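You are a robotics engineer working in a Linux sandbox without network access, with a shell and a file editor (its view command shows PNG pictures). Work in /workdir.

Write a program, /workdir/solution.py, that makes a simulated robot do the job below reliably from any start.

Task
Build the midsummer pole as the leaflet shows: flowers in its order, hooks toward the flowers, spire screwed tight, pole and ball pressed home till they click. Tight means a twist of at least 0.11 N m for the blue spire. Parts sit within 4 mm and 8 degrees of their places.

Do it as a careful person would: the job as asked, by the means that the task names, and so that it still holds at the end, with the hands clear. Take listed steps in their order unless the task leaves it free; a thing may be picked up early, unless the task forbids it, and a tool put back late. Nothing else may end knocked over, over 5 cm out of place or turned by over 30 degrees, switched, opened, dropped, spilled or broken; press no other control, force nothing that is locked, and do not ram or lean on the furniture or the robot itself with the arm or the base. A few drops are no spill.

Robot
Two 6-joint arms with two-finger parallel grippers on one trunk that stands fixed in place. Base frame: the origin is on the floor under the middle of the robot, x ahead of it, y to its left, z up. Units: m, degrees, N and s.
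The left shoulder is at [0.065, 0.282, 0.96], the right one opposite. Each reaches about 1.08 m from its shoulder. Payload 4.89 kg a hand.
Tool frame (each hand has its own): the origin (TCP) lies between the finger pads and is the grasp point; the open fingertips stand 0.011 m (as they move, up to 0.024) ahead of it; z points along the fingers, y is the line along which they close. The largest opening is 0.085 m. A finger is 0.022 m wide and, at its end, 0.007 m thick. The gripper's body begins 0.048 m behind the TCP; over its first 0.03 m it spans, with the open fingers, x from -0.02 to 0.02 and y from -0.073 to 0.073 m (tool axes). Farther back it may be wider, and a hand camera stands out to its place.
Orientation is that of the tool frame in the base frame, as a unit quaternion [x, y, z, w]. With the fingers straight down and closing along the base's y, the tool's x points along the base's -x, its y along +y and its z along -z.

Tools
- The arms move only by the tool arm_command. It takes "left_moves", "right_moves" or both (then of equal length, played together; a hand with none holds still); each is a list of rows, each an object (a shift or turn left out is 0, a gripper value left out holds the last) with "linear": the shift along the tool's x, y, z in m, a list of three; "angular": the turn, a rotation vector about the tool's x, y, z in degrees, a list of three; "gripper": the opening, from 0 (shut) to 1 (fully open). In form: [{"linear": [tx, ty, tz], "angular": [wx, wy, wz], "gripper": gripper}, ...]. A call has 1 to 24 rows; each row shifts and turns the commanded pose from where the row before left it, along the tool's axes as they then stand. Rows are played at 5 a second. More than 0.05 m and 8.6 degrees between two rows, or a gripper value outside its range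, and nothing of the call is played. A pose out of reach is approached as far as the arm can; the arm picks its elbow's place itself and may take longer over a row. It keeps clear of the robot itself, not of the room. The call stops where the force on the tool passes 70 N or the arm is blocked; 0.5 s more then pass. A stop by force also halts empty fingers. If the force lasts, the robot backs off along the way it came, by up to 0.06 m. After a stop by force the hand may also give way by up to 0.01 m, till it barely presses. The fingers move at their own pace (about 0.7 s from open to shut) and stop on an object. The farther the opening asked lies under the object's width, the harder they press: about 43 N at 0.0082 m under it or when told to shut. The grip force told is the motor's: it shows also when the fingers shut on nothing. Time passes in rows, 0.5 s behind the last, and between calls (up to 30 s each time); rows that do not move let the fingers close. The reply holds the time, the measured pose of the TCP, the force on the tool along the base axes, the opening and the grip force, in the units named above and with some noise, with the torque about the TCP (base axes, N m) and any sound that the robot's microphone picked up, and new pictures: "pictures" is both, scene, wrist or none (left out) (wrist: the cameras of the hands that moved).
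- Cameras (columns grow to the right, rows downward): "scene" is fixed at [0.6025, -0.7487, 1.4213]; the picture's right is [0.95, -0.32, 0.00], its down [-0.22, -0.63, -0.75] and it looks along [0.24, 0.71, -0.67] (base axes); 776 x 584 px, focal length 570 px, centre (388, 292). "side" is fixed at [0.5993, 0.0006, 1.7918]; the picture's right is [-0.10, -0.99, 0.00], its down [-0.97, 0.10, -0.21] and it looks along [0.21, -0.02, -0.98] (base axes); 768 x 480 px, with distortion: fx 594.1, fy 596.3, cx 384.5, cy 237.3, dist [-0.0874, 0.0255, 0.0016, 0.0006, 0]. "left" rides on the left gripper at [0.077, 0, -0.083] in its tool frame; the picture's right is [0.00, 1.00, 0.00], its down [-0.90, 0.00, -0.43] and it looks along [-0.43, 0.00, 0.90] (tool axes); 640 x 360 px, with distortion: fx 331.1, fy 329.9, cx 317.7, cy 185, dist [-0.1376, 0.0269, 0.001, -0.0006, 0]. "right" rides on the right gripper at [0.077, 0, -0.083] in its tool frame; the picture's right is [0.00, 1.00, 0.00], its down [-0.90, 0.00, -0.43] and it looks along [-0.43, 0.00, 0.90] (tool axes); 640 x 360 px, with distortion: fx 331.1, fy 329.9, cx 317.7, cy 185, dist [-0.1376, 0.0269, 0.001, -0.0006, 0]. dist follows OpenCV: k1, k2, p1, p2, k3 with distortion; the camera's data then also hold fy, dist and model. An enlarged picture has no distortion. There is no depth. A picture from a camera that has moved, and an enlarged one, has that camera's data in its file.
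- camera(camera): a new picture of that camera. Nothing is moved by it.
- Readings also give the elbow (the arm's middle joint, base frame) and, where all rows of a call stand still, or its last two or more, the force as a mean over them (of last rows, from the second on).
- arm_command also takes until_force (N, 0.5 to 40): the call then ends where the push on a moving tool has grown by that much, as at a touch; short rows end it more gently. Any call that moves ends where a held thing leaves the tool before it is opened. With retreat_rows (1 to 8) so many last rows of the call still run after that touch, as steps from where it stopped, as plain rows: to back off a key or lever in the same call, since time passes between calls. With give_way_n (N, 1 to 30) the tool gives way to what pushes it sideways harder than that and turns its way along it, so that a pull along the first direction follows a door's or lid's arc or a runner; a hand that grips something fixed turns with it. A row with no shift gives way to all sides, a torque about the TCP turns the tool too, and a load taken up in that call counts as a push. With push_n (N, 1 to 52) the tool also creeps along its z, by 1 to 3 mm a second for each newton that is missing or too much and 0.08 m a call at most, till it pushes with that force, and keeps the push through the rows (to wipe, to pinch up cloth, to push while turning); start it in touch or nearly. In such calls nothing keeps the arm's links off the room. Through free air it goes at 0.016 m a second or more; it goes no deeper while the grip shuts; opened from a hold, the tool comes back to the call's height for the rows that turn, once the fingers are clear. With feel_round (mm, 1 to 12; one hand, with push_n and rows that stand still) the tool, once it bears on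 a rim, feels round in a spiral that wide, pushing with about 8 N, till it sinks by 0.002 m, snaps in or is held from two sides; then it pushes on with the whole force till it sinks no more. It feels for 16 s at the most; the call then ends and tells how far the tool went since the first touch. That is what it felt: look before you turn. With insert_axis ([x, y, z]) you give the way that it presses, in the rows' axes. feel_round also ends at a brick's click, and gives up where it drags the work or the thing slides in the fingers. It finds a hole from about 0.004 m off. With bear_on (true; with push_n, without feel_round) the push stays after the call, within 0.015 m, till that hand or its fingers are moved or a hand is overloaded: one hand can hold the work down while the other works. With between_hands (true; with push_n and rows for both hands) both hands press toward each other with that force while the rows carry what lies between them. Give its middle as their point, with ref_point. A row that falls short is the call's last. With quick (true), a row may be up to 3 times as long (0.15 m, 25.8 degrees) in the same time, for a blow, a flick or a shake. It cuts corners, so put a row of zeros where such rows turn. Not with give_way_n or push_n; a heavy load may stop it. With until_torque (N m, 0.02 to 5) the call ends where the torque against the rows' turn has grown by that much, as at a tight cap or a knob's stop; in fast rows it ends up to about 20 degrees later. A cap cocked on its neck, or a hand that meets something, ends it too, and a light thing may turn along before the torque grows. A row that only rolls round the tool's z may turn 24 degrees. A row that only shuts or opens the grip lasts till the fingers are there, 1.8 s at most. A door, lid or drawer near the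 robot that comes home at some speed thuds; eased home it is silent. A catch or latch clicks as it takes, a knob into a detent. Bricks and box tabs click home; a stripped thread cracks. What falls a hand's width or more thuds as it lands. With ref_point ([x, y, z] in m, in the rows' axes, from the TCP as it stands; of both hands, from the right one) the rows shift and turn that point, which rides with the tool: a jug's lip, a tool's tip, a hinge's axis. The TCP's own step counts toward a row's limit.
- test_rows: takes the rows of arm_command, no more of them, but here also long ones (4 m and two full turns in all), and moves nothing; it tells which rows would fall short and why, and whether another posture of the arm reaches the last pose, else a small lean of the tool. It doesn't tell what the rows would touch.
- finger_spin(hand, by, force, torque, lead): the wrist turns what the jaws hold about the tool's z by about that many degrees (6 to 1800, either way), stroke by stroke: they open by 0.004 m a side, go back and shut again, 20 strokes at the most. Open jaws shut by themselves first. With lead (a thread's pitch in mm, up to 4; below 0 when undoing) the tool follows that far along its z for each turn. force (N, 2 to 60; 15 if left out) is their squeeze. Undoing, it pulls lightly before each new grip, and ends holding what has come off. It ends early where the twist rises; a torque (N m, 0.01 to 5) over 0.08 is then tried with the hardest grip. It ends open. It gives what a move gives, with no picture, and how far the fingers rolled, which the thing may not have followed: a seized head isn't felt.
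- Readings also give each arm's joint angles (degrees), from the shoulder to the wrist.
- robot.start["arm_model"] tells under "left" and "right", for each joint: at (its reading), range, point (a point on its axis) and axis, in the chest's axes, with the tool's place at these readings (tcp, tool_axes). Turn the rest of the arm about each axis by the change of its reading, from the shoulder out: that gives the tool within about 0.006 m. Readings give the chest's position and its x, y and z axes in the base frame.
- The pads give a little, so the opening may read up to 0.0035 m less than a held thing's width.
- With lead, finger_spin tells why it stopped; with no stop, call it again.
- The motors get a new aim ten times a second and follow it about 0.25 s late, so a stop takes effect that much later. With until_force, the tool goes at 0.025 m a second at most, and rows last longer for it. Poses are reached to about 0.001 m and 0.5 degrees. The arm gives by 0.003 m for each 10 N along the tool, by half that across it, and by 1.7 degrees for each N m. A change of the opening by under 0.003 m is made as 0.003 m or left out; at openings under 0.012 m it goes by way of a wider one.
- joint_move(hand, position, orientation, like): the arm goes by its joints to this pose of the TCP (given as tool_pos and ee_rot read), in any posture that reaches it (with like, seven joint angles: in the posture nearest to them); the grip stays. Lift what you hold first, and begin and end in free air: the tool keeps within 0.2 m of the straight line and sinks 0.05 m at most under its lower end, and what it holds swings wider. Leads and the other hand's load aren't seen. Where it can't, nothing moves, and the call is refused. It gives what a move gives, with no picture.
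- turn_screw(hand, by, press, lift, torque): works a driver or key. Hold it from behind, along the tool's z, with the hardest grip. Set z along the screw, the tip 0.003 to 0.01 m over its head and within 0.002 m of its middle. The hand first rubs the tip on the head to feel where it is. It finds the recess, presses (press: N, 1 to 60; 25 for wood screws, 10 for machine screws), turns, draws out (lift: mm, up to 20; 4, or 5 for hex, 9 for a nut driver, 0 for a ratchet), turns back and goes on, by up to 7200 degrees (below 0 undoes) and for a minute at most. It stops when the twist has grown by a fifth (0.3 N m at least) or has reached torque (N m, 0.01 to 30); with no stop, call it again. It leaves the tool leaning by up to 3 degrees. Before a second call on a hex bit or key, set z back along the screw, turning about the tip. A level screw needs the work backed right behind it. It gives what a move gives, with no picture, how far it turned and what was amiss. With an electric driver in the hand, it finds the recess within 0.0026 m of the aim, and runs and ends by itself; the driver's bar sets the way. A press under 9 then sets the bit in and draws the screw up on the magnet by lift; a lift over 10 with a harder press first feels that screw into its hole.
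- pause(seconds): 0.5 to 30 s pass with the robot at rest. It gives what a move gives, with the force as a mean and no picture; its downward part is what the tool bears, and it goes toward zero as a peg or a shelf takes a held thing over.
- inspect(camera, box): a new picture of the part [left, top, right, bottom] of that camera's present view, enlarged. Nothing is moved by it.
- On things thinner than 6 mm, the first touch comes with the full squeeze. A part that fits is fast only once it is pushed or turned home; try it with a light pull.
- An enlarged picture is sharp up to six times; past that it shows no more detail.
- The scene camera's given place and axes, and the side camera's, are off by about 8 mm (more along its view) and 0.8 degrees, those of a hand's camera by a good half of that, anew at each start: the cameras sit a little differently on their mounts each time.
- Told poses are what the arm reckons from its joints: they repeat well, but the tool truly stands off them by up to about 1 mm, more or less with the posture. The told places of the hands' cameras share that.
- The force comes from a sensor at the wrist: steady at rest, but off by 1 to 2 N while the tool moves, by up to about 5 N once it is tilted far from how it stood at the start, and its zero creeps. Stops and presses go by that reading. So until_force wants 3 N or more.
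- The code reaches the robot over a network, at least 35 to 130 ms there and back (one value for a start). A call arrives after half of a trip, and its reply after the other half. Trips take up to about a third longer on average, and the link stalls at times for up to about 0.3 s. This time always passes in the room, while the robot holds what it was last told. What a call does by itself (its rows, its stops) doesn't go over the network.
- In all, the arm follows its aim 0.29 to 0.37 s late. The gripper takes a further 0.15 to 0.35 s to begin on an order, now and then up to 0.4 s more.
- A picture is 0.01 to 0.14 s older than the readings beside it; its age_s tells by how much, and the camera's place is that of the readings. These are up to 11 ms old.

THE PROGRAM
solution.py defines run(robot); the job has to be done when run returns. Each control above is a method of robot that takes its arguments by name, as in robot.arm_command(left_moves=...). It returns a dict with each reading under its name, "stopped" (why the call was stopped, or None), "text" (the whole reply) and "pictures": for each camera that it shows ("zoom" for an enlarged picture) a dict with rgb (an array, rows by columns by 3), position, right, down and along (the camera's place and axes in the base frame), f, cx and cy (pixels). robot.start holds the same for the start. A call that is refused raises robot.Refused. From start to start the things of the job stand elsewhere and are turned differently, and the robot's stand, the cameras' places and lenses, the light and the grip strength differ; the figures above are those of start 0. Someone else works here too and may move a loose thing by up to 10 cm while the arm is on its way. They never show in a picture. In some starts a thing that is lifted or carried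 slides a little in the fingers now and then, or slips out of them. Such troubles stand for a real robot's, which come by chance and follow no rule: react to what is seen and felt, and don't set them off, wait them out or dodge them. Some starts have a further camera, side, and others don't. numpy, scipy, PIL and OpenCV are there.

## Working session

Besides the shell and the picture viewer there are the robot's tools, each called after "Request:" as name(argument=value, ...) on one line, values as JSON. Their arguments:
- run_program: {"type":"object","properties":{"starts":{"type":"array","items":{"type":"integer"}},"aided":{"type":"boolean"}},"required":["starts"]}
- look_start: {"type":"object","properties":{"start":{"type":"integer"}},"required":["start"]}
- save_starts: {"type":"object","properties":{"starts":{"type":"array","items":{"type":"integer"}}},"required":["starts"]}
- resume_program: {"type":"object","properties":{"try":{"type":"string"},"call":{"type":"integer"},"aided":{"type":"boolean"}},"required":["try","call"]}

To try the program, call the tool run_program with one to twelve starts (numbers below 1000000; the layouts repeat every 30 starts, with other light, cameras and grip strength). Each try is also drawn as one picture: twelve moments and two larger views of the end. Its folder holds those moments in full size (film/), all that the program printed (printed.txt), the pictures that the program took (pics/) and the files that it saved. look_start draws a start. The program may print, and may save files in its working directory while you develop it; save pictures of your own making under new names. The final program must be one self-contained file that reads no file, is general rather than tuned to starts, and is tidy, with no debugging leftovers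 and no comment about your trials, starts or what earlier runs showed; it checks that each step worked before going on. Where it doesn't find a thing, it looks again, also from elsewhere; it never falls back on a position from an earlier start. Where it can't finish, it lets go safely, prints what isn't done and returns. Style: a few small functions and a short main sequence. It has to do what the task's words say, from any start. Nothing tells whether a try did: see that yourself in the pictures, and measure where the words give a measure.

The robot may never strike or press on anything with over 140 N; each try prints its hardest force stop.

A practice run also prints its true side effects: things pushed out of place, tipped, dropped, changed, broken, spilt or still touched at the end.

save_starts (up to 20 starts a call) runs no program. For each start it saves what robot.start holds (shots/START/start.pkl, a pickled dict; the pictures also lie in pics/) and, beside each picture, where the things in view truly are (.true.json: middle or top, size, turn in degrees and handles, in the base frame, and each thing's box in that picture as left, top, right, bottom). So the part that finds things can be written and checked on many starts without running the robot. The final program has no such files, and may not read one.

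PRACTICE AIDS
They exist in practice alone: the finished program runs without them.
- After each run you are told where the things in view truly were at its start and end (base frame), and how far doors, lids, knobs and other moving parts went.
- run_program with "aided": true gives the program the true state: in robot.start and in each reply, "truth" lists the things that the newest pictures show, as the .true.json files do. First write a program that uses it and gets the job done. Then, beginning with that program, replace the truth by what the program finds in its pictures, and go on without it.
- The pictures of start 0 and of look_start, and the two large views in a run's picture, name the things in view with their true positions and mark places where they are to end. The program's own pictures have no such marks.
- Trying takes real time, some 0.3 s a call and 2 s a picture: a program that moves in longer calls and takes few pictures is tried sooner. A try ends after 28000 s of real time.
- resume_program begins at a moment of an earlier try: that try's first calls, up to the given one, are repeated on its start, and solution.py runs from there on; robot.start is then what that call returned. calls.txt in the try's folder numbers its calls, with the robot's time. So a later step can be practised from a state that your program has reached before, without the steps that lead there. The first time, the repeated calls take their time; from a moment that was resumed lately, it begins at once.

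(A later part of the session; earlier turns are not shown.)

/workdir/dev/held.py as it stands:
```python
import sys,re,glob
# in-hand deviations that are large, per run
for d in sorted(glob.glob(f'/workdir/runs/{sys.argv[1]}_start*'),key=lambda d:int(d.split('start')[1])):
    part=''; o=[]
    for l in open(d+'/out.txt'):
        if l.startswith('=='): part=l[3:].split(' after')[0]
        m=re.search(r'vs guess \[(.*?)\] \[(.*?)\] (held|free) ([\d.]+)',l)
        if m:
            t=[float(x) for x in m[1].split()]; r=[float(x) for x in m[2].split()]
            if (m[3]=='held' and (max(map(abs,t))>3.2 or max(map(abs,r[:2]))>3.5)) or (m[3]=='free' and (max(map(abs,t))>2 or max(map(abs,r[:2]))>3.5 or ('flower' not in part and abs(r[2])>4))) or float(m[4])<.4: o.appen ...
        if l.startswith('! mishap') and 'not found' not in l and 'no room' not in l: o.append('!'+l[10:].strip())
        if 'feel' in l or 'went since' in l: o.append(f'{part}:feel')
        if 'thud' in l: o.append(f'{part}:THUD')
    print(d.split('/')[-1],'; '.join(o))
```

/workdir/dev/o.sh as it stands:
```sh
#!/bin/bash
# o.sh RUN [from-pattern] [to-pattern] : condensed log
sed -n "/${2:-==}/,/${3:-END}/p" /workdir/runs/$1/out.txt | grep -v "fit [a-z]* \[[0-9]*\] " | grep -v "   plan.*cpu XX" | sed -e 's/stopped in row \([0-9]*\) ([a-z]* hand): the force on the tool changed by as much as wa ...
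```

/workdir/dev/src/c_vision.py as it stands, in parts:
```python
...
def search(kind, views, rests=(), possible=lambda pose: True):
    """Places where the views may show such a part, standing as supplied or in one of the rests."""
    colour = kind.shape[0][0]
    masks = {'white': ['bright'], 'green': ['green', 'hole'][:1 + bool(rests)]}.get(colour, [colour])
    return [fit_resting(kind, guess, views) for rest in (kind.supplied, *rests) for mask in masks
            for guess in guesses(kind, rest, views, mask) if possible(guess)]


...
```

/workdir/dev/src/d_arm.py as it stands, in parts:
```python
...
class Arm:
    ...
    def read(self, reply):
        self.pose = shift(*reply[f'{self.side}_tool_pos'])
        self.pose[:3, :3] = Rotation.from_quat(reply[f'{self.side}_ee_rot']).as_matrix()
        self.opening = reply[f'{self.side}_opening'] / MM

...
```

```bash
cd /workdir/dev; python held.py 026; cat > ends.py <<'EOF'
import sys,glob,re
for d in sorted(glob.glob(f'/workdir/runs/{sys.argv[1]}_start*'),key=lambda d:int(d.split('start')[1])):
    L=open(d+'/out.txt').read().split('\n'); s=[l for l in L if ' screw' in l and ' n=1' in l and re.search(r'n=1[0-9]',l)]
    print(d.split('/')[-1],len(s),'strokes;',' '.join((re.search(r'row (\d+)',l)[1] if 'stopped' in l else '-')+':'+re.search(r'Tz=(\S+)',l)[1] for l in s[-5:]), '| stops', sum('stopped' in l for l in s))
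EOF
python ends.py 026; ./o.sh 026_start10 "== spire" "== large right" | cut -c1-170 | awk 'NR>50'
```

```text
026_start3 left birch:feel; short bar:feel; large right wreath:h [-1 1 1] [-1 4 1] 0.74; small right wreath:h [-4 1 3] [0 2 0] 0.69
026_start6 !the fingers missed the short bar
026_start7 
026_start8 blue flower:f [-2 -3 0] [-3 1 -1] 0.60; !the right birch is not in its place; long bar:feel; short bar:feel; short bar:f [-2 0 1] [0 0 1] 0.67; spire:feel
026_start10 left birch:feel; spire:feel; !the large left wreath does not hold still; !the large left wreath does not hold still
026_start12 !the fingers missed the short bar
026_start13 !the left birch is not in its place; spire:feel
026_start14 pink flower:h [0 -1 -4] [0 0 -1] 0.70; left birch:h [4 1 2] [1 -1 0] 0.60; right birch:h [3 -1 0] [0 0 0] 0.61
026_start15 red flower:feel; !the red flower is not in its place; orange flower:feel; spire:feel; large right wreath:f [0 -7 1] [1 0 -8] 0.63; !the large right wreath is not in its place; small right wreath:f [2 0 0] [0 1 0] 0.62
026_start16 ball:feel
026_start17 !the left birch is not in its place; !the fingers missed the sleeve; large right wreath:f [-1 -2 0] [0 1 0] 0.71
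026_start19 short bar:feel
026_start3 33 strokes; -:0.21 -:0.04 16:0.0 -:0.01 3:-0.11 | stops 4
026_start6 33 strokes; -:0.08 -:0.16 12:-0.08 -:0.15 7:-0.06 | stops 2
026_start7 34 strokes; -:0.31 -:-0.08 14:0.18 -:-0.08 8:-0.01 | stops 5
026_start8 32 strokes; -:-0.1 -:-0.06 -:-0.13 10:-0.26 6:-0.28 | stops 2
026_start10 33 strokes; -:0.07 -:-0.01 -:0.12 -:-0.05 5:-0.04 | stops 1
026_start12 33 strokes; -:-0.03 -:-0.09 12:-0.16 -:-0.08 4:-0.24 | stops 2
026_start13 33 strokes; -:-0.04 -:0.03 15:-0.19 -:0.06 3:-0.21 | stops 2
026_start14 33 strokes; -:0.15 -:0.06 14:0.01 -:0.04 5:-0.02 | stops 2
026_start15 33 strokes; -:-0.21 -:-0.12 16:-0.54 -:-0.11 3:-0.42 | stops 2
026_start16 33 strokes; -:-0.09 -:-0.11 13:-0.3 -:-0.08 4:-0.25 | stops 2
026_start17 41 strokes; 14:0.12 -:0.11 12:0.02 -:0.04 3:-0.01 | stops 19
026_start19 33 strokes; -:-0.05 -:-0.04 13:-0.25 -:-0.03 4:-0.28 | stops 2
 292 t=593.4 r set_fingers<screw n=1 p=[ 899.9 -81.8 1012. ] F=[ 1.9 -3. 1.2] Tz=-0.02 o=27.6
 293 t=597.3 r screw<mount n=16 p=[ 896. -70.4 1011.6] F=[2.9 1. 1.6] Tz=0.13 o=27.6
 294 t=599.5 r set_fingers<screw n=1 p=[ 896.5 -70.2 1011.2] F=[-0.7 -0.4 -1.2] Tz=0.05 o=36.4
 295 t=603.1 r screw<mount n=15 p=[ 898.5 -81.1 1009.4] F=[-0.3 -0.5 0.5] Tz=-0.03 o=36.4
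 296 t=604.5 r set_fingers<screw n=1 p=[ 899.3 -82.5 1010. ] F=[ 1.9 -2.3 1.3] Tz=-0.09 o=27.2
 297 t=608.7 r screw<mount n=16 p=[ 895. -69.7 1009.9] F=[ 1.8 2.5 -1.2] Tz=0.09 o=27.6
 298 t=610.0 r set_fingers<screw n=1 p=[ 894.9 -71. 1010.2] F=[-0.4 -0.4 -1.2] Tz=0.03 o=37.2
 299 t=613.7 r screw<mount n=15 p=[ 899.4 -79.8 1010.6] F=[-0.4 -1.5 0.6] Tz=-0.01 o=37.2
 300 t=615.0 r set_fingers<screw n=1 p=[ 900.1 -81.4 1011.6] F=[ 1.3 -4.1 1.9] Tz=-0.02 o=27.6
 301 t=619.3 r screw<mount n=16 p=[ 895.4 -70.1 1011.5] F=[2.5 2.5 0.7] Tz=0.11 o=27.6
 302 t=621.5 r set_fingers<screw n=1 p=[ 895.7 -70. 1011.4] F=[-0.5 -0.5 -1.2] Tz=0.05 o=37.6
 303 t=625.2 r screw<mount n=15 p=[ 898.8 -80.9 1009.4] F=[-0.5 -0.8 0.7] Tz=-0.04 o=37.6
 304 t=626.5 r set_fingers<screw n=1 p=[ 899.5 -82.2 1010. ] F=[ 1.5 -2.6 1.2] Tz=-0.09 o=27.2
 305 t=630.4 r screw<mount n=16 p=[ 896.1 -70.4 1009.9] F=[ 1.5 0.6 -1.6] Tz=0.05 o=27.2
 306 t=631.6 r set_fingers<screw n=1 p=[ 895.1 -71. 1009.6] F=[-0.3 -0.1 -1.6] Tz=0.03 o=37.2
 307 t=635.3 r screw<mount n=15 p=[ 899.8 -80.6 1011.6] F=[ 1.3 -3.3 1.5] Tz=-0.06 o=37.6
 308 t=636.6 r set_fingers<screw n=1 p=[ 900.3 -81.6 1012.1] F=[ 1.8 -3.7 2.2] Tz=-0.04 o=27.6
 309 t=640.5 r screw<mount n=16 p=[ 895.7 -70.3 1011.7] F=[ 2.4 -0.6 1.4] Tz=0.03 o=27.6
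 310 t=641.8 r set_fingers<screw n=1 p=[ 895.1 -70.5 1010.1] F=[-0.3 -0.6 -1.6] Tz=0.06 o=36.8
 311 t=645.7 r screw<mount n=16 p=[ 899.8 -80.6 1010.5] F=[ 1.1 -1.7 0.7] Tz=-0.1 o=37.2
 312 t=647.0 r set_fingers<screw n=1 p=[ 900.3 -81.6 1011.4] F=[ 1.7 -3. 1.9] Tz=-0.07 o=27.6
 313 t=650.9 r screw<mount n=16 p=[ 895.6 -70.2 1011.4] F=[2.8 1.4 0.9] Tz=0.1 o=27.6
 314 t=653.0 r set_fingers<screw n=1 p=[ 895.9 -70.3 1011.3] F=[-0.3 -0.5 -1.4] Tz=0.05 o=37.2
 315 t=656.7 r screw<mount n=15 p=[ 899.4 -81.4 1009.3] F=[-0.2 -1.4 0.5] Tz=-0.09 o=37.2
 316 t=658.0 r set_fingers<screw n=1 p=[ 899.7 -82. 1010.2] F=[ 1.8 -3.5 1.7] Tz=-0.11 o=27.6
 317 t=661.9 r screw<mount n=16 p=[ 895.8 -70.9 1010. ] F=[ 1.6 0.9 -1.4] Tz=0.1 o=27.6
 318 t=663.2 r set_fingers<screw n=1 p=[ 895.3 -71.1 1010.2] F=[-0.5 -0.6 -1.4] Tz=0.05 o=36.8
 319 t=666.9 r screw<mount n=15 p=[ 899.8 -81. 1010.7] F=[ 1.3 -2.5 0.5] Tz=-0.06 o=37.2
 320 t=668.2 r set_fingers<screw n=1 p=[ 900. -80.9 1011.7] F=[ 1.4 -3.6 2.5] Tz=-0.1 o=27.2
 321 t=672.1 r screw<mount n=16 p=[ 895.7 -71. 1011.8] F=[ 2.4 -0.1 2.7] Tz=0.12 o=27.2
 322 t=674.2 r set_fingers<screw n=1 p=[ 896. -71.1 1011.7] F=[-0.3 -0.4 -1. ] Tz=0.03 o=36.8
 323 t=677.9 r screw<mount n=15 p=[ 899.7 -81.5 1009.1] F=[ 1.4 -3. 0.7] Tz=-0.06 o=37.2
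 324 t=679.2 r set_fingers<screw n=1 p=[ 899.8 -81.8 1010.2] F=[ 2.1 -4.1 1.9] Tz=-0.05 o=27.9
 325 t=684.3 r screw<mount n=16 p=[ 895.3 -70. 1010. ] F=[ 2.3 1.3 -0.1] Tz=0.07 o=27.9
 326 t=685.6 r set_fingers<screw n=1 p=[ 894.9 -71.5 1009.7] F=[-0.2 -0.5 -1.3] Tz=0.05 o=36.8
 327 t=689.3 r screw<mount n=15 p=[ 900.1 -80.2 1010.9] F=[ 0.1 -1.9 0.9] Tz=-0.01 o=37.2
 328 t=690.8 r set_fingers<screw n=1 p=[ 900.9 -81.6 1011.9] F=[ 2.2 -3.4 1.6] Tz=-0.04 o=27.6
 329 t=695.0 r screw<mount n=16 p=[ 895.1 -69.9 1011.7] F=[3. 0.3 1.9] Tz=0.12 o=27.6
 330 t=697.2 r set_fingers<screw n=1 p=[ 895.6 -70. 1011.6] F=[-0.4 -0.9 -1.3] Tz=0.06 o=36.8
 331 t=700.9 r screw<mount n=15 p=[ 899.5 -80.9 1009. ] F=[ 0.6 -1.6 0.6] Tz=-0.05 o=37.2
 332 t=702.2 r set_fingers<screw n=1 p=[ 899.4 -82.2 1009.7] F=[ 1.6 -4.3 1.7] Tz=-0.11 o=27.9
 333 t=703.8 r screw<mount n=16 p=[ 897.3 -79.4 1008.4] F=[ 0.2 -1.2 -0.1] Tz=-0.04 o=27.9 STOP5: the torque grew by the amount asked
 334 t=705.1 r set_fingers<let_go n=1 p=[ 897.2 -79.3 1008.5] F=[-0.3 -1.1 0.4] Tz=0.03 o=36.8
 335 t=706.6 r let_go<mount n=4 p=[ 875.2 -103.1 1059.3] F=[-0.6 -1.2 -0.2] Tz=0.0 o=36.8
 336 t=710.1 l travel<watch n=14 p=[ 730.6 10.2 1124.3] F=[ 0.2 0.8 -0.4] Tz=-0.14 o=36.4
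 fit green [337, 338] [2.6 2.6 0. ] [-0. -0. -8.9] 0.53 [161 229]
 fit blue [337, 338] [-0.2 -0.3 -0.1] [-0.6 0.3 0. ] 0.86 [76 83]
 fit blue [337, 338] [-0.2 -0.3 -0.1] [-0.7 0.3 0. ] 0.86 [76 82]
 fit blue [337, 338] [-0.2 -0.3 -7.1] [-0.7 0.4 0. ] 0.86 [76 82]
 measure vs seat [-0.2 -0.3 -0.1] [-0.6 0.3 0. ] | vs guess [-0.2 -0.3 -0.1] [-0.6 0.3 0. ] free 0.86 [76 83]
== ball after call 338 t=710.1
 plan right c5 w25.4/39.4 30/35 > 20/35 cpu 0.1
 339 t=714.1 l travel<approach n=14 p=[ 580.1 359.4 1061.5] F=[ 1. -0.5 0. ] Tz=-0.04 o=36.4
 340 t=717.6 r travel<approach n=14 p=[649.6 4.2 817.5] F=[-0.6 -0.6 -0.1] Tz=0.0 o=40.0
 rest [341] [-0.5 -0.4 -0. ] [-0. -0. -0.] 0.83 [57]
 plan right c5 w25.4/39.4 30/35 > 20/35 cpu 0.1
 342 t=719.1 r pick<pick n=3 p=[650.3 4.6 815.8] F=[-0.8 -0.5 -0.5] Tz=-0.01 o=40.0
 343 t=722.4 r pick<pick n=3 p=[680.6 21.7 767.3] F=[-0.6 -0.9 -0.2] Tz=0.03 o=40.0
 344 t=723.9 r set_fingers<pick n=1 p=[680.6 21.6 767.3] F=[-0.8 -0.8 0.1] Tz=0.02 o=25.2
 345 t=725.4 r withdraw<pick n=4 p=[680.2 21.5 812.2] F=[-0.4 -1. -0.8] Tz=0.02 o=25.2
 346 t=730.6 r travel<align n=22 p=[ 899.5 -75.1 1078.6] F=[-1. -0.7 -0.8] Tz=0.02 o=25.2
 347 t=734.3 l travel<watch n=15 p=[ 870.9 116.7 1159.6] F=[-0.2 1.2 -0.2] Tz=-0.04 o=36.4
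 fit blue [348, 349] [0.3 0.7 0. ] [ 0. 0. -0.] 0.75 [51 68]
 fit yellow [348, 349] [ 1.6 -0.5 -0.7] [ 0.6 -0.8 -0. ] 0.60 [40 27]
 fit yellow [348, 349] [ 1.6 -0.5 -0.7] [ 0.6 -0.8 0. ] 0.60 [40 27]
 fit yellow [348, 349] [ 1.6 -0.4 6.3] [ 0.6 -0.9 -0. ] 0.58 [40 25]
 fit yellow [348, 349] [-2.2 0.1 4.1] [-0. 0. 0.] 0.18 [11 5]
 fit yellow [348, 349] [-1.4 -0.6 -2.9] [ 0. -0. -0.] 0.04 [3 1]
 measure vs seat [ 2.8 -1.1 32.8] [ 0.8 -0.7 0.4] | vs guess [ 1.6 -0.5 -0.7] [ 0.6 -0.8 -0. ] held 0.60 [40 27]
 350 t=736.2 r lower<mount n=3 p=[ 896.8 -73.9 1061.2] F=[ 0. -0.7 -0.5] Tz=0.06 o=25.2
 351 t=739.5 r lower<mount n=13 p=[ 896.8 -73.6 1046.5] F=[-0.6 -1.1 4.2] Tz=0.06 o=25.2
 352 t=743.3 r click<mount n=16 p=[ 896.7 -73.7 1045. ] F=[-0.9 -0.6 2.3] Tz=0.01 o=25.2 heard: snap FSTOP16
 353 t=744.5 r set_fingers<let_go n=1 p=[ 896.6 -73.7 1044.5] F=[-0.5 -1.1 -0.5] Tz=0.05 o=36.0
 354 t=746.0 r let_go<mount n=4 p=[ 865.7 -84.6 1094.1] F=[-1. -0.4 -0.9] Tz=-0.01 o=36.0
== large left wreath after call 354 t=746.0
 plan left c11 w50.6/64.6 -14/42 > -8/40 cpu 0.1
 355 t=750.4 l travel<approach n=18 p=[692. 420.9 826.7] F=[ 0.6 0. -0.1] Tz=-0.08 o=65.3
 rest [356] [-1.2 0.6 0. ] [0. 0. 0.5] 0.87 [218]
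 plan left c9 w50.6/64.6 4/46 > -8/46 cpu 0.0
 357 t=751.9 l pick<pick n=3 p=[690.7 421. 825.7] F=[0.8 0.1 0. ] Tz=-0.09 o=65.3
 358 t=755.2 l pick<pick n=3 p=[730.1 411.1 781.9] F=[0.5 0.1 0.5] Tz=-0.08 o=65.3
 359 t=757.3 l set_fingers<pick n=1 p=[730. 411.1 781.9] F=[0.4 0.3 0.4] Tz=-0.09 o=52.0
 360 t=758.8 l withdraw<pick n=4 p=[730.1 411.4 826.7] F=[ 0.3 0. -0.7] Tz=-0.08 o=52.0
 361 t=764.4 l travel<align n=24 p=[851.1 28.7 928.5] F=[0.7 0.3 0.3] Tz=-0.1 o=52.0
 362 t=767.9 r travel<watch n=14 p=[ 860.5 -166.2 1021.4] F=[-0.4 -0.5 1.3] Tz=-0.08 o=36.0
 fit green [363, 364] [-0.4 -0.4 -0. ] [ 0. 0. -0.4] 0.63 [112 88]
 fit green [363, 364] [1.5 0.9 0. ] [-0.3 -2.8 3.1] 0.76 [235 40]
 fit green [363, 364] [1.4 0.9 0. ] [-0.4 -2.9 3.6] 0.77 [231 49]
 fit green [363, 364] [ 2.3 0.7 -1.7] [-0.5 -3.3 4.2] 0.20 [54 27]
 fit green [363, 364] [ 6.1 -1.4 1.3] [-0.6 -4.4 4.3] 0.24 [80 22]
 fit green [363, 364] [ 1.3 -0.1 4.7] [0.4 2. 2.1] 0.14 [34 27]
 measure vs seat [-33.3 5.4 19.2] [-0.5 -3. 4. ] | vs guess [1.4 0.9 0. ] [-0.4 -2.9 3.6] held 0.77 [231 49]
 365 t=769.6 l travel<align n=3 p=[853.6 28.6 928.2] F=[0.3 0.4 0.1] Tz=-0.11 o=52.0
 fit green [366, 367] [-0.1 -0.2 0. ] [0. 0. 0.] 0.60 [114 89]
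 fit green [366, 367] [-0.3 0.2 -0.3] [ 0.9 2.5 -3.9] 0.65 [210 52]
 fit green [366, 367] [-0.4 0.1 -0.3] [ 0.8 2.5 -3.7] 0.65 [212 50]
 fit green [366, 367] [-0.4 0.3 6.7] [ 1.2 2.6 -3.6] 0.67 [215 53]
 fit green [366, 367] [-1. -1.2 2.5] [0.9 5.7 0.8] 0.26 [75 40]
 fit green [366, 367] [-2.2 1.8 2.1] [1.7 7. 0.4] 0.16 [31 40]
 measure vs seat [-32.9 5.3 18.2] [ 1.2 2.5 -3.7] | vs guess [-0.4 0.3 -0.3] [ 1.2 2.6 -3.6] held 0.67 [215 53]
 368 t=771.4 l travel<align n=3 p=[851.2 27.4 927.6] F=[0.9 0.2 0. ] Tz=-0.09 o=52.0
 fit green [369, 370] [-0. 0. 0.] [-0. 0. 0.] 0.63 [109 95]
 fit green [369, 370] [ 0.3 0.4 -0. ] [ 0.8 -0.5 -0.6] 0.71 [222 48]
 fit green [369, 370] [-0.1 0.1 0. ] [-0.1 -2.7 4.3] 0.73 [229 60]
 fit green [369, 370] [ 0. -0.2 6.9] [-0.5 -2.7 4.7] 0.72 [219 68]
 fit green [369, 370] [ 3.5 -1.6 2.1] [-0.8 -3.9 2. ] 0.26 [85 20]
 fit green [369, 370] [-0. 2.1 5.9] [0.4 2.5 2.6] 0.20 [51 38]
 measure vs seat [-33.7 4.2 18. ] [ 0.3 -2.7 4.2] | vs guess [-0.1 0.1 0. ] [-0.1 -2.7 4.3] held 0.73 [229 60]
 371 t=773.1 l travel<align n=3 p=[852.8 29.4 929. ] F=[ 0.1 0.2 -0.6] Tz=-0.08 o=52.0
 fit green [372, 373] [ 0. -0.2 -0. ] [-0. 0. 0.] 0.66 [116 102]
 fit green [372, 373] [0.7 0.3 0.1] [ 0.5 1.7 -3.8] 0.67 [211 47]
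 fit green [372, 373] [ 0.1 -0.1 0.4] [-1. -2.4 3.1] 0.65 [199 48]
 fit green [372, 373] [ 0.5 -0.1 7.3] [-0.8 -2.3 0.2] 0.67 [216 35]
 fit green [372, 373] [ 0.4 -1. 2.7] [ 0.8 4.4 -0.4] 0.23 [71 26]
 fit green [372, 373] [-1.4 2.2 1.8] [ 1.8 7.1 -0.1] 0.15 [34 33]
 measure vs seat [-33.2 5.7 19.1] [ 0.1 1.8 -3.6] | vs guess [0.7 0.3 0.1] [ 0.5 1.7 -3.8] held 0.67 [211 47]
! mishap: the large left wreath does not hold still
 374 t=775.1 l withdraw n=4 p=[852.2 29.2 972.9] F=[ 0.8 0.4 -0.9] Tz=-0.13 o=52.0
 375 t=776.6 l travel<align n=4 p=[851.5 28. 928.6] F=[0.5 0.3 0.5] Tz=-0.1 o=52.0
 fit green [376, 377] [0. 0.4 0. ] [-0. 0. 0.] 0.65 [118 91]
 fit green [376, 377] [-0.4 0.4 -0.1] [ 1. 1.4 -0.1] 0.65 [218 34]
 fit green [376, 377] [-0.5 0.1 0.1] [ 0.1 -2.4 3.9] 0.71 [223 46]
 fit green [376, 377] [-0.5 0.3 7. ] [ 0.5 -2.4 4.7] 0.75 [227 61]
 fit green [376, 377] [ 2.9 -1.4 1.7] [-0.5 -1.6 3. ] 0.18 [59 16]
 fit green [376, 377] [-1.1 2.8 4. ] [0.7 4.4 2.1] 0.14 [31 27]
 measure vs seat [-33.6 4.7 19. ] [ 0.6 -2.7 4.3] | vs guess [-0.5 0.3 0. ] [ 0.5 -2.4 4.7] held 0.75 [227 61]
 378 t=778.3 l travel<align n=3 p=[853.1 29. 928.9] F=[ 0.5 0. -0.5] Tz=-0.07 o=52.0
 fit green [379, 380] [-0. -0.3 0. ] [ 0. 0. -0.] 0.62 [117 91]
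 fit green [379, 380] [-0. 0.3 -0. ] [ 1. 3.2 -4.5] 0.66 [213 47]
 fit green [379, 380] [-0.3 -0.2 0.2] [-0.8 -1.8 1.8] 0.63 [195 43]
 fit green [379, 380] [-0.2 -0.2 7.2] [-0.9 -2. 1.1] 0.62 [200 35]
 fit green [379, 380] [-0.5 -0.6 2.8] [ 1.2 6.3 -1.2] 0.23 [70 26]
 fit green [379, 380] [-1.7 2.4 1.7] [ 2.1 7.6 -0.6] 0.16 [36 35]
 measure vs seat [-33.9 5.2 18.9] [ 0.7 3.3 -4.2] | vs guess [-0. 0.3 -0. ] [ 1. 3.2 -4.5] held 0.66 [213 47]
 381 t=780.0 l travel<align n=3 p=[851.2 27.9 927.1] F=[ 0.5 0.3 -0.2] Tz=-0.09 o=52.0
 fit green [382, 383] [ 0. 0.4 -0. ] [-0. 0. -0.] 0.63 [114 91]
 fit green [382, 383] [0.4 0.4 0. ] [ 0.4 -0.3 -0.6] 0.70 [239 51]
 fit green [382, 383] [0.2 0.1 0.1] [-0.4 -2.9 4.1] 0.71 [231 59]
 fit green [382, 383] [0.7 0.7 2.4] [-0.9 -3.3 5.5] 0.22 [45 51]
 fit green [382, 383] [ 1.8 -1.5 2.3] [-0. 0.2 2. ] 0.22 [73 22]
 fit green [382, 383] [-0.5 2.6 2.6] [0.9 3.3 2.1] 0.12 [25 30]
 measure vs seat [-33.6 4. 17.7] [-0.3 -2.7 3.9] | vs guess [0.2 0.1 0.1] [-0.4 -2.9 4.1] held 0.71 [231 59]
 384 t=781.9 l travel<align n=3 p=[852.9 29.9 928.4] F=[ 0.5 0.3 -0.1] Tz=-0.11 o=52.0
 fit green [385, 386] [-0. -0.7 0. ] [0. 0. 0.] 0.67 [120 105]
 fit green [385, 386] [ 0. -0.2 0.1] [ 1. 2.8 -3.9] 0.70 [225 52]
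 fit green [385, 386] [-0.7 -0.3 0.1] [0.8 2.7 1.3] 0.64 [213 48]
 fit green [385, 386] [-0.2 -0.4 7.2] [-0.2 -2.1 1.3] 0.66 [209 43]
 fit green [385, 386] [ 0.3 -0.7 3. ] [ 0.9 4.4 -1.1] 0.23 [77 20]
 fit green [385, 386] [-4.1 2.6 2.2] [ 2.6 10.6 -1.2] 0.16 [39 35]
 measure vs seat [-33.5 6.1 18.6] [ 1.1 2.6 -3.9] | vs guess [ 0. -0.2 0.1] [ 1. 2.8 -3.9] held 0.70 [225 52]
! mishap: the large left wreath does not hold still
 387 t=783.8 l withdraw n=4 p=[852.8 29.2 972.7] F=[ 0.5 0.3 -0.5] Tz=-0.12 o=52.0
 388 t=785.3 l travel<align n=4 p=[851. 28.3 928.7] F=[0.1 0.2 0.1] Tz=-0.08 o=52.0
 fit green [389, 390] [-0.1 0.1 -0. ] [-0. 0. -0.] 0.66 [112 103]
 fit green [389, 390] [ 0.3 0.5 -0.4] [ 0.8 0.4 -0.2] 0.74 [240 52]
 fit green [389, 390] [ 0.3 0.4 -0.4] [0.8 0.2 0.1] 0.75 [242 49]
 fit green [389, 390] [0.7 0.7 3.2] [-0.4 -3.3 5.7] 0.26 [61 45]
 fit green [389, 390] [ 4.9 -1.8 0.9] [-1. -4.9 2.2] 0.23 [81 10]
 fit green [389, 390] [-0.3 1.3 4.5] [0.5 3.1 2.8] 0.16 [36 31]
 measure vs seat [-33.3 4.9 19. ] [0.9 0.3 0.2] | vs guess [ 0.3 0.4 -0.4] [0.8 0.2 0.1] held 0.75 [242 49]
 391 t=788.0 l lower<mount n=3 p=[883.8 24.5 927.3] F=[0.1 0.4 0. ] Tz=-0.1 o=52.0
 392 t=791.5 l lower<mount n=14 p=[883.7 24.5 909.7] F=[0.1 0.9 3.5] Tz=-0.12 o=52.0
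 393 t=792.8 l set_fingers<let_go n=1 p=[883.8 24.7 907.3] F=[0.6 0.1 0.1] Tz=-0.08 o=60.8
 394 t=794.3 l let_go<mount n=4 p=[845.8 33.4 953.4] F=[ 1.1 0.3 -0.3] Tz=-0.12 o=60.8
 fit green [395, 396] [ 0. -0.1 -0. ] [-0. 0. 0.] 0.63 [121 90]
 fit green [395, 396] [-0.3 -0.1 0.1] [ 0.1 0.1 -1. ] 0.77 [186 170]
 fit green [395, 396] [-0.3 -0.1 0.1] [ 0.1 0.1 -1.1] 0.76 [187 168]
 fit green [395, 396] [-0.3 -0.4 -1.6] [ 0.4 -0.1 -1.1] 0.37 [ 54 119]
 measure vs seat [-0.3 -0.1 0.1] [ 0.1 0.1 -1. ] | vs guess [-0.3 -0.1 0.1] [ 0.1 0.1 -1. ] free 0.77 [186 170]
== large right wreath after call 396 t=794.3
```

```bash
cd /workdir/dev; for s in 3 6 7 8 10 12 13 14 15 16 17 19; do python - $s <<'EOF'
import sys,re
s=sys.argv[1]; part='';o=[];seen=set()
for l in open(f'/workdir/runs/026_start{s}/out.txt'):
    if l.startswith('=='): part=l[3:].split(' after')[0]
    m=re.search(r'measure vs seat \[(.*?)\] \[(.*?)\].* free',l)
    if m and 'bar' in part: o.append(f"{part} free yaw {m[2].split()[2]}")
    m=re.search(r'fit green \[\d+, \d+\] \[(.*?)\] \[(.*?)\] ([\d.]+)',l)
    if m and part in('large left wreath','small left wreath') and part not in seen: seen.add(part); o.append(f'{part[:5]} reg {m[2].split()[2]} ({m[3]})')
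    if m and part=='spire': o.append(f'pole {m[2].split()[2]} ({m[3]})')
print(s,' | '.join(o))
EOF
done; ./o.sh 026_start10 "== short bar" "== ball" | head -48 | cut -c1-150 | grep -v "fit [bg]"
```

```text
3 long bar free yaw -1.1 | short bar free yaw -2.7 | pole -0.4 (0.70) | pole -0.5 (0.67) | large reg -0.8 (0.58) | small reg -0.6 (0.56)
6 long bar free yaw 0.6 | short bar free yaw 0.4 | pole 0.2 (0.58) | pole -0.7 (0.75) | large reg -0.6 (0.59) | small reg -0.9 (0.61)
7 long bar free yaw 0.4 | short bar free yaw -0.5 | pole 0.5 (0.68) | pole -0.5 (0.70) | large reg 0.3 (0.71) | small reg -0.9 (0.61)
8 long bar free yaw 0.3 | short bar free yaw 1.3 | pole -0.7 (0.53) | pole -0.6 (0.61) | large reg -0.5 (0.60) | small reg -1.2 (0.50)
10 long bar free yaw 2.2 | short bar free yaw 0.4 | pole 0.1 (0.62) | pole -8.9 (0.53) | large reg -0.4 (0.63) | small reg -5.7 (0.56)
12 long bar free yaw -0.6 | short bar free yaw -0.4 | pole 0.6 (0.51) | pole -1.9 (0.55) | large reg -0.5 (0.69) | small reg -1.6 (0.63)
13 long bar free yaw -0.6 | short bar free yaw 0.6 | pole 0.3 (0.74) | pole -1. (0.66) | large reg -0.7 (0.67) | small reg -1.1 (0.56)
14 long bar free yaw -1.3 | short bar free yaw 0.9 | pole -0.2 (0.74) | pole -0.4 (0.68) | large reg -0.4 (0.65) | small reg -1.2 (0.63)
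15 long bar free yaw -1. | short bar free yaw 0.1 | pole 0.8 (0.65) | pole -0.7 (0.60) | large reg -0.7 (0.48) | small reg -1.9 (0.48)
16 long bar free yaw -0.3 | short bar free yaw -0.2 | pole 0.1 (0.74) | pole -0.7 (0.59) | large reg -0.7 (0.61) | small reg -2.1 (0.64)
17 long bar free yaw -0.7 | short bar free yaw -0.2 | pole -0.2 (0.65) | pole 0.7 (0.51) | large reg -0.3 (0.67) | small reg -1.6 (0.57)
19 long bar free yaw 0.1 | short bar free yaw 0.4 | pole 0.2 (0.76) | pole -3.3 (0.67) | large reg -0. (0.59) | small reg -0.7 (0.54)
== short bar after call 232 t=451.0
 plan right c7 w22/36 89/45^ > 89/45^ cpu 0.1
 233 t=457.0 r travel<approach n=24 p=[ 830.5 -343.4 846. ] F=[-0.7 -0.7 1.4] Tz=-0.11 o=36.0
 234 t=458.4 r travel<approach n=4 p=[ 829.4 -352.3 808.6] F=[-0.8 -0.7 1.9] Tz=-0.11 o=36.0
 rest [235] [ 0.4 1.8 -0. ] [-0. -0. 0.3] 0.86 [204]
 plan right c7 w22/36 89/45^ > 89/45^ cpu 0.0
 236 t=459.9 r pick<pick n=3 p=[ 830.2 -350.9 807.9] F=[-0.5 -1.2 1.2] Tz=-0.1 o=36.0
 237 t=463.2 r pick<pick n=4 p=[ 831.4 -307.9 765.4] F=[-0.5 -0.9 1.1] Tz=-0.08 o=36.0
 238 t=464.5 r set_fingers<pick n=1 p=[ 831.5 -307.8 765.4] F=[-0.5 -1.1 1.6] Tz=-0.09 o=22.0
 239 t=466.0 r withdraw<pick n=4 p=[ 831.3 -307.7 810.2] F=[-0.9 -1. 0.6] Tz=-0.14 o=22.0
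 240 t=470.6 r travel<align n=19 p=[ 867.8 -102.9 1039.6] F=[-0.9 -1.1 1.2] Tz=-0.13 o=22.0
 241 t=473.9 l travel<watch n=13 p=[ 729.8 9.7 1125.2] F=[ 0.7 0.8 -0.5] Tz=-0.17 o=36.4
 measure vs seat [-35.1 0.6 46.9] [0.4 0.4 0.2] | vs guess [0.2 0.2 0.4] [0. 0.7 0.2] held 0.60 [144 104]
 244 t=476.8 r lower<mount n=4 p=[ 902. -104. 1022.1] F=[-1.3 -0.5 1.2] Tz=-0.18 o=22.0
 245 t=481.3 r lower<mount n=18 p=[ 902.7 -102.4 993.4] F=[-1. 1.2 2.7] Tz=-0.08 o=22.0 FSTOP18
 246 t=482.6 r set_fingers<let_go n=1 p=[ 903. -103.3 993.1] F=[-0.5 0. 1.3] Tz=-0.07 o=32.0
 247 t=484.1 r let_go<mount n=4 p=[ 901.2 -146.3 1036. ] F=[-0.8 -0.7 1.4] Tz=-0.14 o=32.0
 measure vs seat [0.5 1.4 0. ] [-0.1 0.3 0.4] | vs guess [0.5 1.4 0. ] [-0.1 0.3 0.4] free 0.62 [171 114]
== spire after call 249 t=484.1
 plan right c5 w27/41 15/33 > 74/33 cpu 0.1
 250 t=488.1 l travel<approach n=14 p=[ 580.9 359.8 1060.2] F=[ 0.4 0.2 -0.3] Tz=-0.07 o=36.4
 251 t=493.8 r travel<approach n=24 p=[ 663.1 -137.4 857.7] F=[-0.4 -0.6 -0.4] Tz=0.03 o=40.8
 252 t=495.2 r travel<approach n=4 p=[ 654.9 -136.2 820.4] F=[-0.5 -1. -0.5] Tz=0.06 o=40.8
 rest [253] [-0.9 -0.5 0. ] [0. 0. 0.] 0.78 [77]
 plan right c5 w27/41 15/33 > 74/33 cpu 0.1
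 254 t=496.8 r pick<pick n=3 p=[ 654.4 -137.4 819.3] F=[-0.9 -0.6 -0.3] Tz=0.04 o=40.8
 255 t=500.1 r pick<pick n=4 p=[ 686.5 -129. 768.7] F=[-0.8 -0.6 -0.5] Tz=0.03 o=40.8
 256 t=501.4 r set_fingers<pick n=1 p=[ 686.5 -129.1 768.7] F=[-0.4 -0.7 -0.6] Tz=0.03 o=27.6
 257 t=502.8 r withdraw<pick n=4 p=[ 686.1 -129.4 813.3] F=[-0.8 -0.6 -0.5] Tz=0.02 o=27.6
 258 t=507.6 r travel<align n=20 p=[ 900.7 -78.1 1046. ] F=[ 0.1 -0.6 0.6] Tz=0.01 o=27.6
 259 t=511.2 l travel<watch n=14 p=[ 729.6 11.5 1122.1] F=[ 0. 0.8 -0.5] Tz=-0.13 o=36.4
```

```bash
cd /workdir/dev; cat > yaws.py <<'EOF'
import sys,re,glob
for d in sorted(glob.glob(f'/workdir/runs/{sys.argv[1]}_start*'),key=lambda d:int(d.split('start')[1])):
  part='';o=[];seen=set()
  for l in open(d+'/out.txt'):
    if l.startswith('=='): part=l[3:].split(' after')[0]
    m=re.search(r'measure vs seat \[(.*?)\] \[(.*?)\].* free',l)
    if m and 'bar' in part: o.append(f"{part} free z {m[1].split()[2]} rot {m[2]}")
    m=re.search(r'fit green \[\d+, \d+\] \[(.*?)\] \[(.*?)\] ([\d.]+)',l)
    if m and part in('large left wreath','small left wreath') and part not in seen: seen.add(part); o.append(f'{part[:5]} reg {m[2].split()[2]} ({m[3]})')
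    if m and part=='spire': o.append(f'pole {m[2].split()[2]} ({m[3]})')
  print(d.split('/')[-1],' | '.join(o[1:]))
EOF
python yaws.py 025; python yaws.py 024; python yaws.py 026 | cut -c1-70;  ./o.sh 026_start10 "== spire" "== ball" | grep "n=16\|lower\|measure" | cut -c1-130 | head -14
```

```text
025_start8 
025_start9 short bar free z 0. rot -0.1 -0.7 -0.2 | pole -0.1 (0.80) | pole -0.6 (0.74) | large reg -0.1 (0.49) | small reg -1. (0.58)
025_start10 long bar free z 0.4 rot 0.1 1.6 0.3 | short bar free z 0.3 rot -0.2  0.8  1.9 | pole 0.2 (0.69)
025_start11 short bar free z 0.8 rot -0.1  0.3  0.7 | pole 0.4 (0.63) | pole -3.8 (0.56) | large reg 1.3 (0.64) | small reg -0.9 (0.59)
025_start12 
025_start13 short bar free z 0.7 rot -0.1 -1.   0.5 | pole -0.2 (0.70) | pole -0.8 (0.08)
025_start14 
025_start15 short bar free z -0.2 rot  0.  -0.2 -0.7 | pole 0.7 (0.66) | pole -1. (0.04)
025_start16 
025_start17 
025_start18 short bar free z 1.4 rot -0.2 -1.1  0.9 | pole 0.1 (0.63) | pole -6.7 (0.47) | large reg -0.9 (0.54) | small reg -2.7 (0.62)
025_start19 short bar free z 0.6 rot -0.1  0.1 -0.  | pole 0.1 (0.69) | pole -0.4 (0.03)
024_start3 pole -0.4 (0.75) | large reg -0.6 (0.59) | small reg -1.2 (0.52)
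024_start4 pole -1.1 (0.68) | large reg -0.2 (0.61) | small reg -0.7 (0.57)
024_start5 
024_start6 
026_start3 short bar free z 0.2 rot -0.2  0.6 -2.7 | pole -0.4 (0.70) 
026_start6 short bar free z 0.8 rot -0.   0.1  0.4 | pole 0.2 (0.58) |
026_start7 short bar free z 0.3 rot -0.1  0.4 -0.5 | pole 0.5 (0.68) |
026_start8 short bar free z 1.3 rot -0.  -0.5  1.3 | pole -0.7 (0.53) 
026_start10 short bar free z 0. rot -0.1  0.3  0.4 | pole 0.1 (0.62) |
026_start12 short bar free z 0.8 rot -0.1  1.  -0.4 | pole 0.6 (0.51) 
026_start13 short bar free z 0.8 rot  0.  -0.6  0.6 | pole 0.3 (0.74) 
026_start14 short bar free z 0.6 rot  0.2 -0.6  0.9 | pole -0.2 (0.74)
026_start15 short bar free z -0. rot  0.1 -0.4  0.1 | pole 0.8 (0.65) 
026_start16 short bar free z 0.8 rot  0.  -0.8 -0.2 | pole 0.1 (0.74) 
026_start17 short bar free z -0.1 rot  0.1 -0.3 -0.2 | pole -0.2 (0.65
026_start19 short bar free z 0.3 rot -0.   0.4  0.4 | pole 0.2 (0.76) 
 measure vs seat [-0.5 2.9 34.6] [-0.6 0.3 0. ] | vs guess [ 0.6 -0.6 -0.6] [-0.6 0.4 0. ] held 0.62 [63 48]
 262 t=513.2 r lower<mount n=3 p=[ 901.2 -80.9 1026.7] F=[-0.7 -0.9 0.8] Tz=-0.06 o=27.6
 263 t=515.1 r lower<mount n=13 p=[ 900.8 -81. 1023. ] F=[-0.6 -0.5 2. ] Tz=-0.08 o=27.6 FSTOP6
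 264 t=519.8 r lower<mount n=3 p=[ 900.5 -79.3 1013.6] F=[-0.3 -0.9 1.6] Tz=-0.07 o=27.6 went: [-0.0003, 0.0015, -0.0094] STOP3: i
 269 t=531.6 r screw<mount n=16 p=[ 897.1 -72.1 1011.5] F=[2.2 2.5 0.2] Tz=0.13 o=27.6
 273 t=543.2 r screw<mount n=16 p=[ 895.2 -70.2 1010.1] F=[ 1.2 1.9 -1.3] Tz=0.15 o=27.6
 277 t=554.2 r screw<mount n=16 p=[ 895.6 -70.2 1011.3] F=[2.7 3.2 0.4] Tz=0.14 o=27.6
 281 t=565.5 r screw<mount n=16 p=[ 895.4 -69.5 1010.6] F=[2.9 3.6 0.2] Tz=0.09 o=27.6
 285 t=576.6 r screw<mount n=16 p=[ 895.2 -69.9 1010.7] F=[ 2.2 1.7 -0.4] Tz=0.11 o=27.6
 289 t=587.1 r screw<mount n=16 p=[ 895.9 -70.1 1010.8] F=[2.4 0.8 0.2] Tz=0.07 o=27.6
 293 t=597.3 r screw<mount n=16 p=[ 896. -70.4 1011.6] F=[2.9 1. 1.6] Tz=0.13 o=27.6
 297 t=608.7 r screw<mount n=16 p=[ 895. -69.7 1009.9] F=[ 1.8 2.5 -1.2] Tz=0.09 o=27.6
 301 t=619.3 r screw<mount n=16 p=[ 895.4 -70.1 1011.5] F=[2.5 2.5 0.7] Tz=0.11 o=27.6
 305 t=630.4 r screw<mount n=16 p=[ 896.1 -70.4 1009.9] F=[ 1.5 0.6 -1.6] Tz=0.05 o=27.2
```

View /workdir/runs/026_start10/film.png

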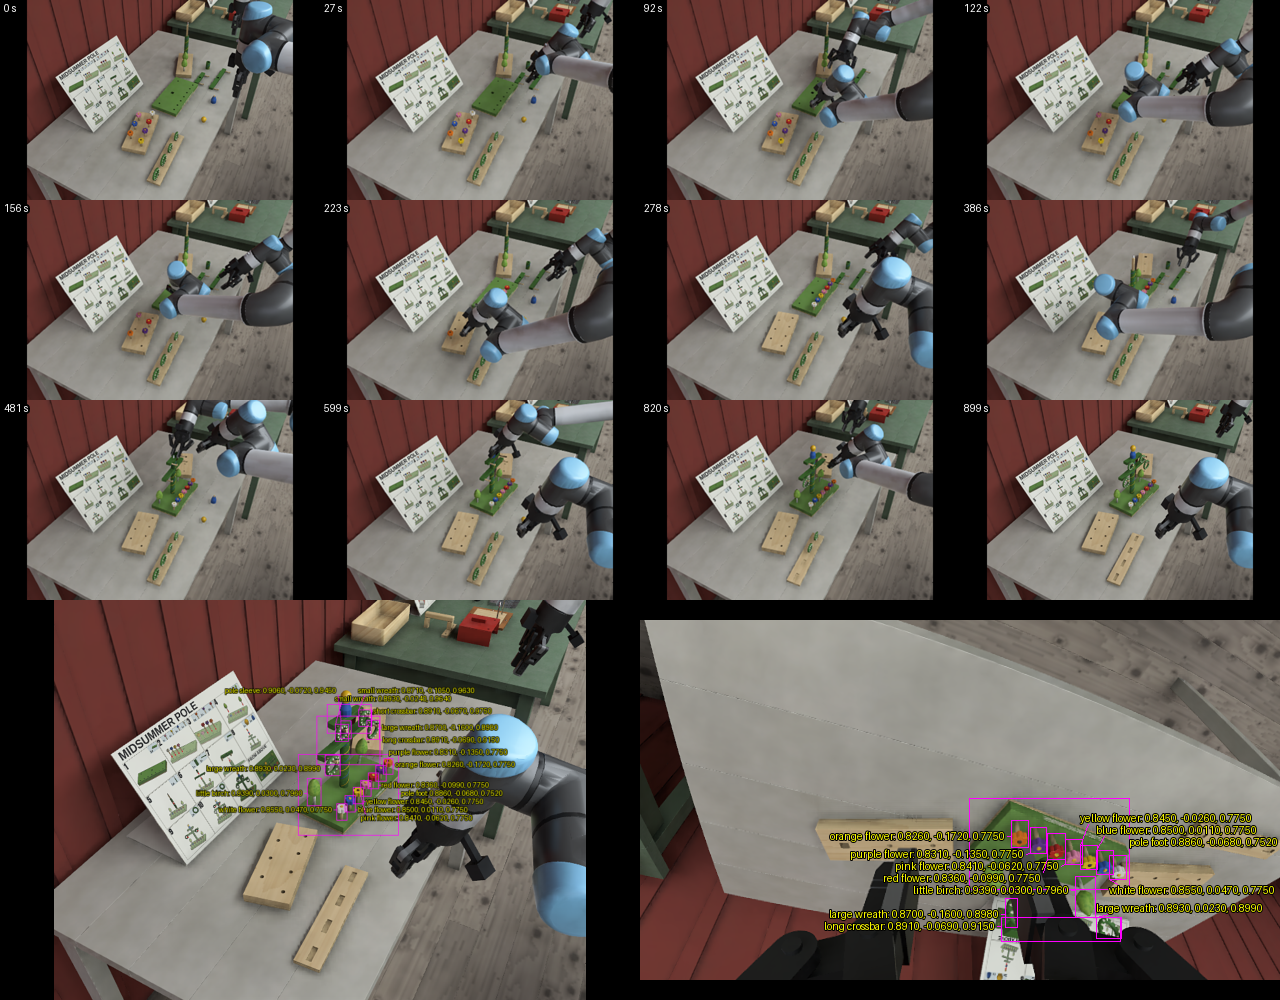

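```bash
cd /workdir/dev; python - <<'EOF'
import sys,re,glob
for d in sorted(glob.glob(f'/workdir/runs/026_start*'),key=lambda d:int(d.split('start')[1])):
  part='';o=[];prev=''
  for l in open(d+'/out.txt'):
    if l.startswith('=='): part=l[3:].split(' after')[0]; o.append('|'+part[:5]) if part in('pole','long bar','sleeve','short bar') else 0
    m=re.search(r'fit green \[\d+, \d+\] \[(.*?)\] \[(.*?)\] ([\d.]+)',l)
    if m and part in('long bar','sleeve','short bar') and 'fit green' not in prev: o.append(f'{m[2].split()[2]}')
    m=re.search(r'measure vs seat \[(.*?)\] \[(.*?)\].* (free|held)',l)
    if m and part in('pole','long bar','short bar'): o.append(f"{m[3][0]}({m[2].split()[2]})")
    prev=l
  print(d.split('/')[-1],' '.join(o))
EOF
for s in 8 13 17; do grep -B12 -A0 "birch is not in its place" ../runs/026_start$s/out.txt | grep "measure\|fit green \[[0-9]*, " | tail -4| cut -c1-150; done; for s in 6 12 17; do grep -B8 "fingers missed" ../runs/026_start$s/out.txt | cut -c1-170; done
```

```text
026_start3 |pole h(-1.3) |long  1.8 h(-1.8) 1.5 f(-1.1) |sleev 0.5 -0.2 |short -0.4 h(-0.1) -1.8 f(-2.7)
026_start6 |pole h(-0.2) |long  -2.1 h(2.4) -0.8 f(0.6) |sleev 0.3 0. |short 0.1 h(-0.3) -0.7 f(0.4)
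026_start7 |pole h(0.9) |long  -2.6 h(1.7) -0.1 f(0.4) |sleev 0.4 -0.5 |short -0.5 h(0.9) 0.3 f(-0.5)
026_start8 |pole h(-0.5) |long  1.1 h(-1.2) 0. f(0.3) |sleev 0.7 0.6 |short 0.4 h(-0.7) -1.3 f(1.3)
026_start10 |pole h(-0.2) |long  0.5 h(-0.9) -0.3 f(2.2) |sleev 0.2 -0.1 |short -0. h(0.2) -0.1 f(0.4)
026_start12 |pole h(0.1) |long  1.3 h(-0.8) 0.6 f(-0.6) |sleev 0.4 -0.3 |short -0.5 h(0.9) 0.1 f(-0.4)
026_start13 |pole h(0.3) |long  0.5 h(-0.1) 0.4 f(-0.6) |sleev 0.4 -0.2 |short 0.2 h(-0.7) -0.5 f(0.6)
026_start14 |pole h(-0.9) |long  1.5 h(-1.2) 0.7 f(-1.3) |sleev 0.2 -0.2 |short 0.5 h(-0.7) -0.3 f(0.9)
026_start15 |pole h(-3.1) |long  1.7 h(-0.8) 0.7 f(-1.) |sleev 0. -0.2 |short 0.1 h(0.8) -0.1 f(0.1)
026_start16 |pole h(-0.3) |long  1. h(-0.8) -0.3 f(-0.3) |sleev 0.1 0.1 |short 0.2 h(0.7) 0. f(-0.2)
026_start17 |pole h(1.6) |long  1.8 h(-1.8) 0.4 f(-0.7) |sleev 0.6 -0.3 |short -0.3 h(-0.4) -0.8 f(-0.2)
026_start19 |pole h(-1.4) |long  1. h(-1.9) 0.4 f(0.1) |sleev 0.5 -0.2 |short -0.2 h(-0.2) 0.2 f(0.4)
    fit green [177, 178] [-0.1 -0.4 -0.2] [ 1.3 -2.7 -0. ] 0.74 [ 95 105]
    fit green [177, 178] [-0.1 -0.4 -0.3] [ 1.3 -2.7 -0. ] 0.74 [ 95 105]
    fit green [177, 178] [-0.1 -0.4 -7.2] [ 1.3 -2.7  0. ] 0.74 [ 95 105]
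   measure vs seat [-0.1 -0.4 -0.2] [ 1.3 -2.7 -0. ] | vs guess [-0.1 -0.4 -0.2] [ 1.3 -2.7 -0. ] free 0.74 [ 95 105]
    fit green [161, 162] [-0.6  0.5 -0.2] [3.5 3.4 0. ] 0.66 [90 88]
    fit green [161, 162] [-0.6  0.5 -0.2] [3.5 3.4 0. ] 0.66 [90 88]
    fit green [161, 162] [-0.6  0.5 -7.2] [ 3.5  3.4 -0. ] 0.66 [88 87]
   measure vs seat [-0.6  0.5 -0.2] [3.5 3.4 0. ] | vs guess [-0.6  0.5 -0.2] [3.5 3.4 0. ] free 0.66 [90 88]
    fit green [157, 158] [ 0.2  0.2 -0.2] [3.1 1.3 0. ] 0.63 [81 85]
    fit green [157, 158] [ 0.2  0.2 -0.2] [3.1 1.3 0. ] 0.63 [81 85]
    fit green [157, 158] [ 0.2  0.2 -7.1] [3.1 1.3 0. ] 0.63 [81 86]
   measure vs seat [ 0.2  0.2 -0.1] [3.1 1.3 0. ] | vs guess [ 0.2  0.2 -0.1] [3.1 1.3 0. ] free 0.63 [81 86]
  234 t=463.7 r travel<approach n=3 p=[ 880.2 -382.   806.9] F=[0.8 1.  0.6] Tz=0.15 o=35.6
    rest [235] [-0.3  0.5 -0. ] [-0.  -0.  -0.2] 0.83 [189]
   plan right c9 w22/36 95/45^ > 89/45^  cpu 0.1
  236 t=465.2 r pick<pick n=3 p=[ 880.6 -382.3  808.3] F=[ 1.   0.8 -0.1] Tz=0.15 o=35.6
  237 t=468.6 r pick<pick n=4 p=[ 875.4 -339.   765.2] F=[1.1 1.2 0.7] Tz=0.17 o=35.6
  238 t=470.1 r set_fingers<pick n=1 p=[ 875.4 -339.   765.2] F=[1.4 1.1 0.7] Tz=0.19 o=0.0
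  239 t=471.7 r set_fingers<let_go n=1 p=[ 875.4 -339.   765.2] F=[1.2 1.1 0.7] Tz=0.18 o=32.0
  240 t=473.2 r let_go<pick n=4 p=[ 879.5 -381.4  807.5] F=[1.4 1.3 0. ] Tz=0.21 o=32.0
! mishap: the fingers missed the short bar
  235 t=457.4 r travel<approach n=6 p=[ 903.2 -356.8  807.3] F=[-1.6  0.8  0.9] Tz=-0.14 o=36.4
    rest [236] [ 0.7  1.5 -0. ] [-0.  -0.   0.3] 0.86 [211]
   plan right c25 w22/36 87/45^ > 120/45^ stopover [ 800. -320.  740.] up1.0 yaw 30 cpu 0.2
  237 t=458.9 r pick<pick n=3 p=[ 906.4 -355.8  807.4] F=[-1.3  0.5  0.5] Tz=-0.14 o=36.4
  238 t=462.2 r pick<pick n=3 p=[ 908.5 -313.7  765.4] F=[-1.4  0.6  0.9] Tz=-0.14 o=36.4
  239 t=463.6 r set_fingers<pick n=1 p=[ 908.5 -313.7  765.4] F=[-1.2  0.5  0.8] Tz=-0.12 o=0.0
  240 t=465.1 r set_fingers<let_go n=1 p=[ 908.5 -313.6  765.4] F=[-1.3  0.5  0.6] Tz=-0.13 o=32.0
  241 t=466.3 r let_go<pick n=3 p=[ 906.2 -356.4  807.9] F=[-1.5  0.9  0.4] Tz=-0.15 o=32.0
! mishap: the fingers missed the short bar
  237 t=449.6 r travel<approach n=23 p=[ 784.3 -397.5  835.3] F=[-0.2 -2.   2.6] Tz=0.18 o=36.7
    rest [238] [ 0.4  0.4 -0. ] [ 0. -0. -0.] 0.86 [87]
   plan right c1 w23/37 -15/35 > 21/35  cpu 0.1
  239 t=451.1 r pick<pick n=3 p=[ 784.5 -398.4  835.4] F=[-0.3 -1.8  2.6] Tz=0.16 o=36.7
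  240 t=454.4 r pick<pick n=3 p=[ 817.5 -406.9  786.6] F=[-1.1 -1.9  2.3] Tz=0.18 o=36.7
  241 t=455.9 r set_fingers<pick n=1 p=[ 817.5 -406.9  786.6] F=[-0.8 -2.   2.2] Tz=0.19 o=0.0
  242 t=457.3 r set_fingers<let_go n=1 p=[ 817.5 -406.9  786.6] F=[-1.1 -1.9  2.1] Tz=0.18 o=32.8
  243 t=458.6 r let_go<pick n=3 p=[ 784.7 -397.7  835.3] F=[-0.6 -2.1  2.4] Tz=0.15 o=32.8
! mishap: the fingers missed the sleeve
```

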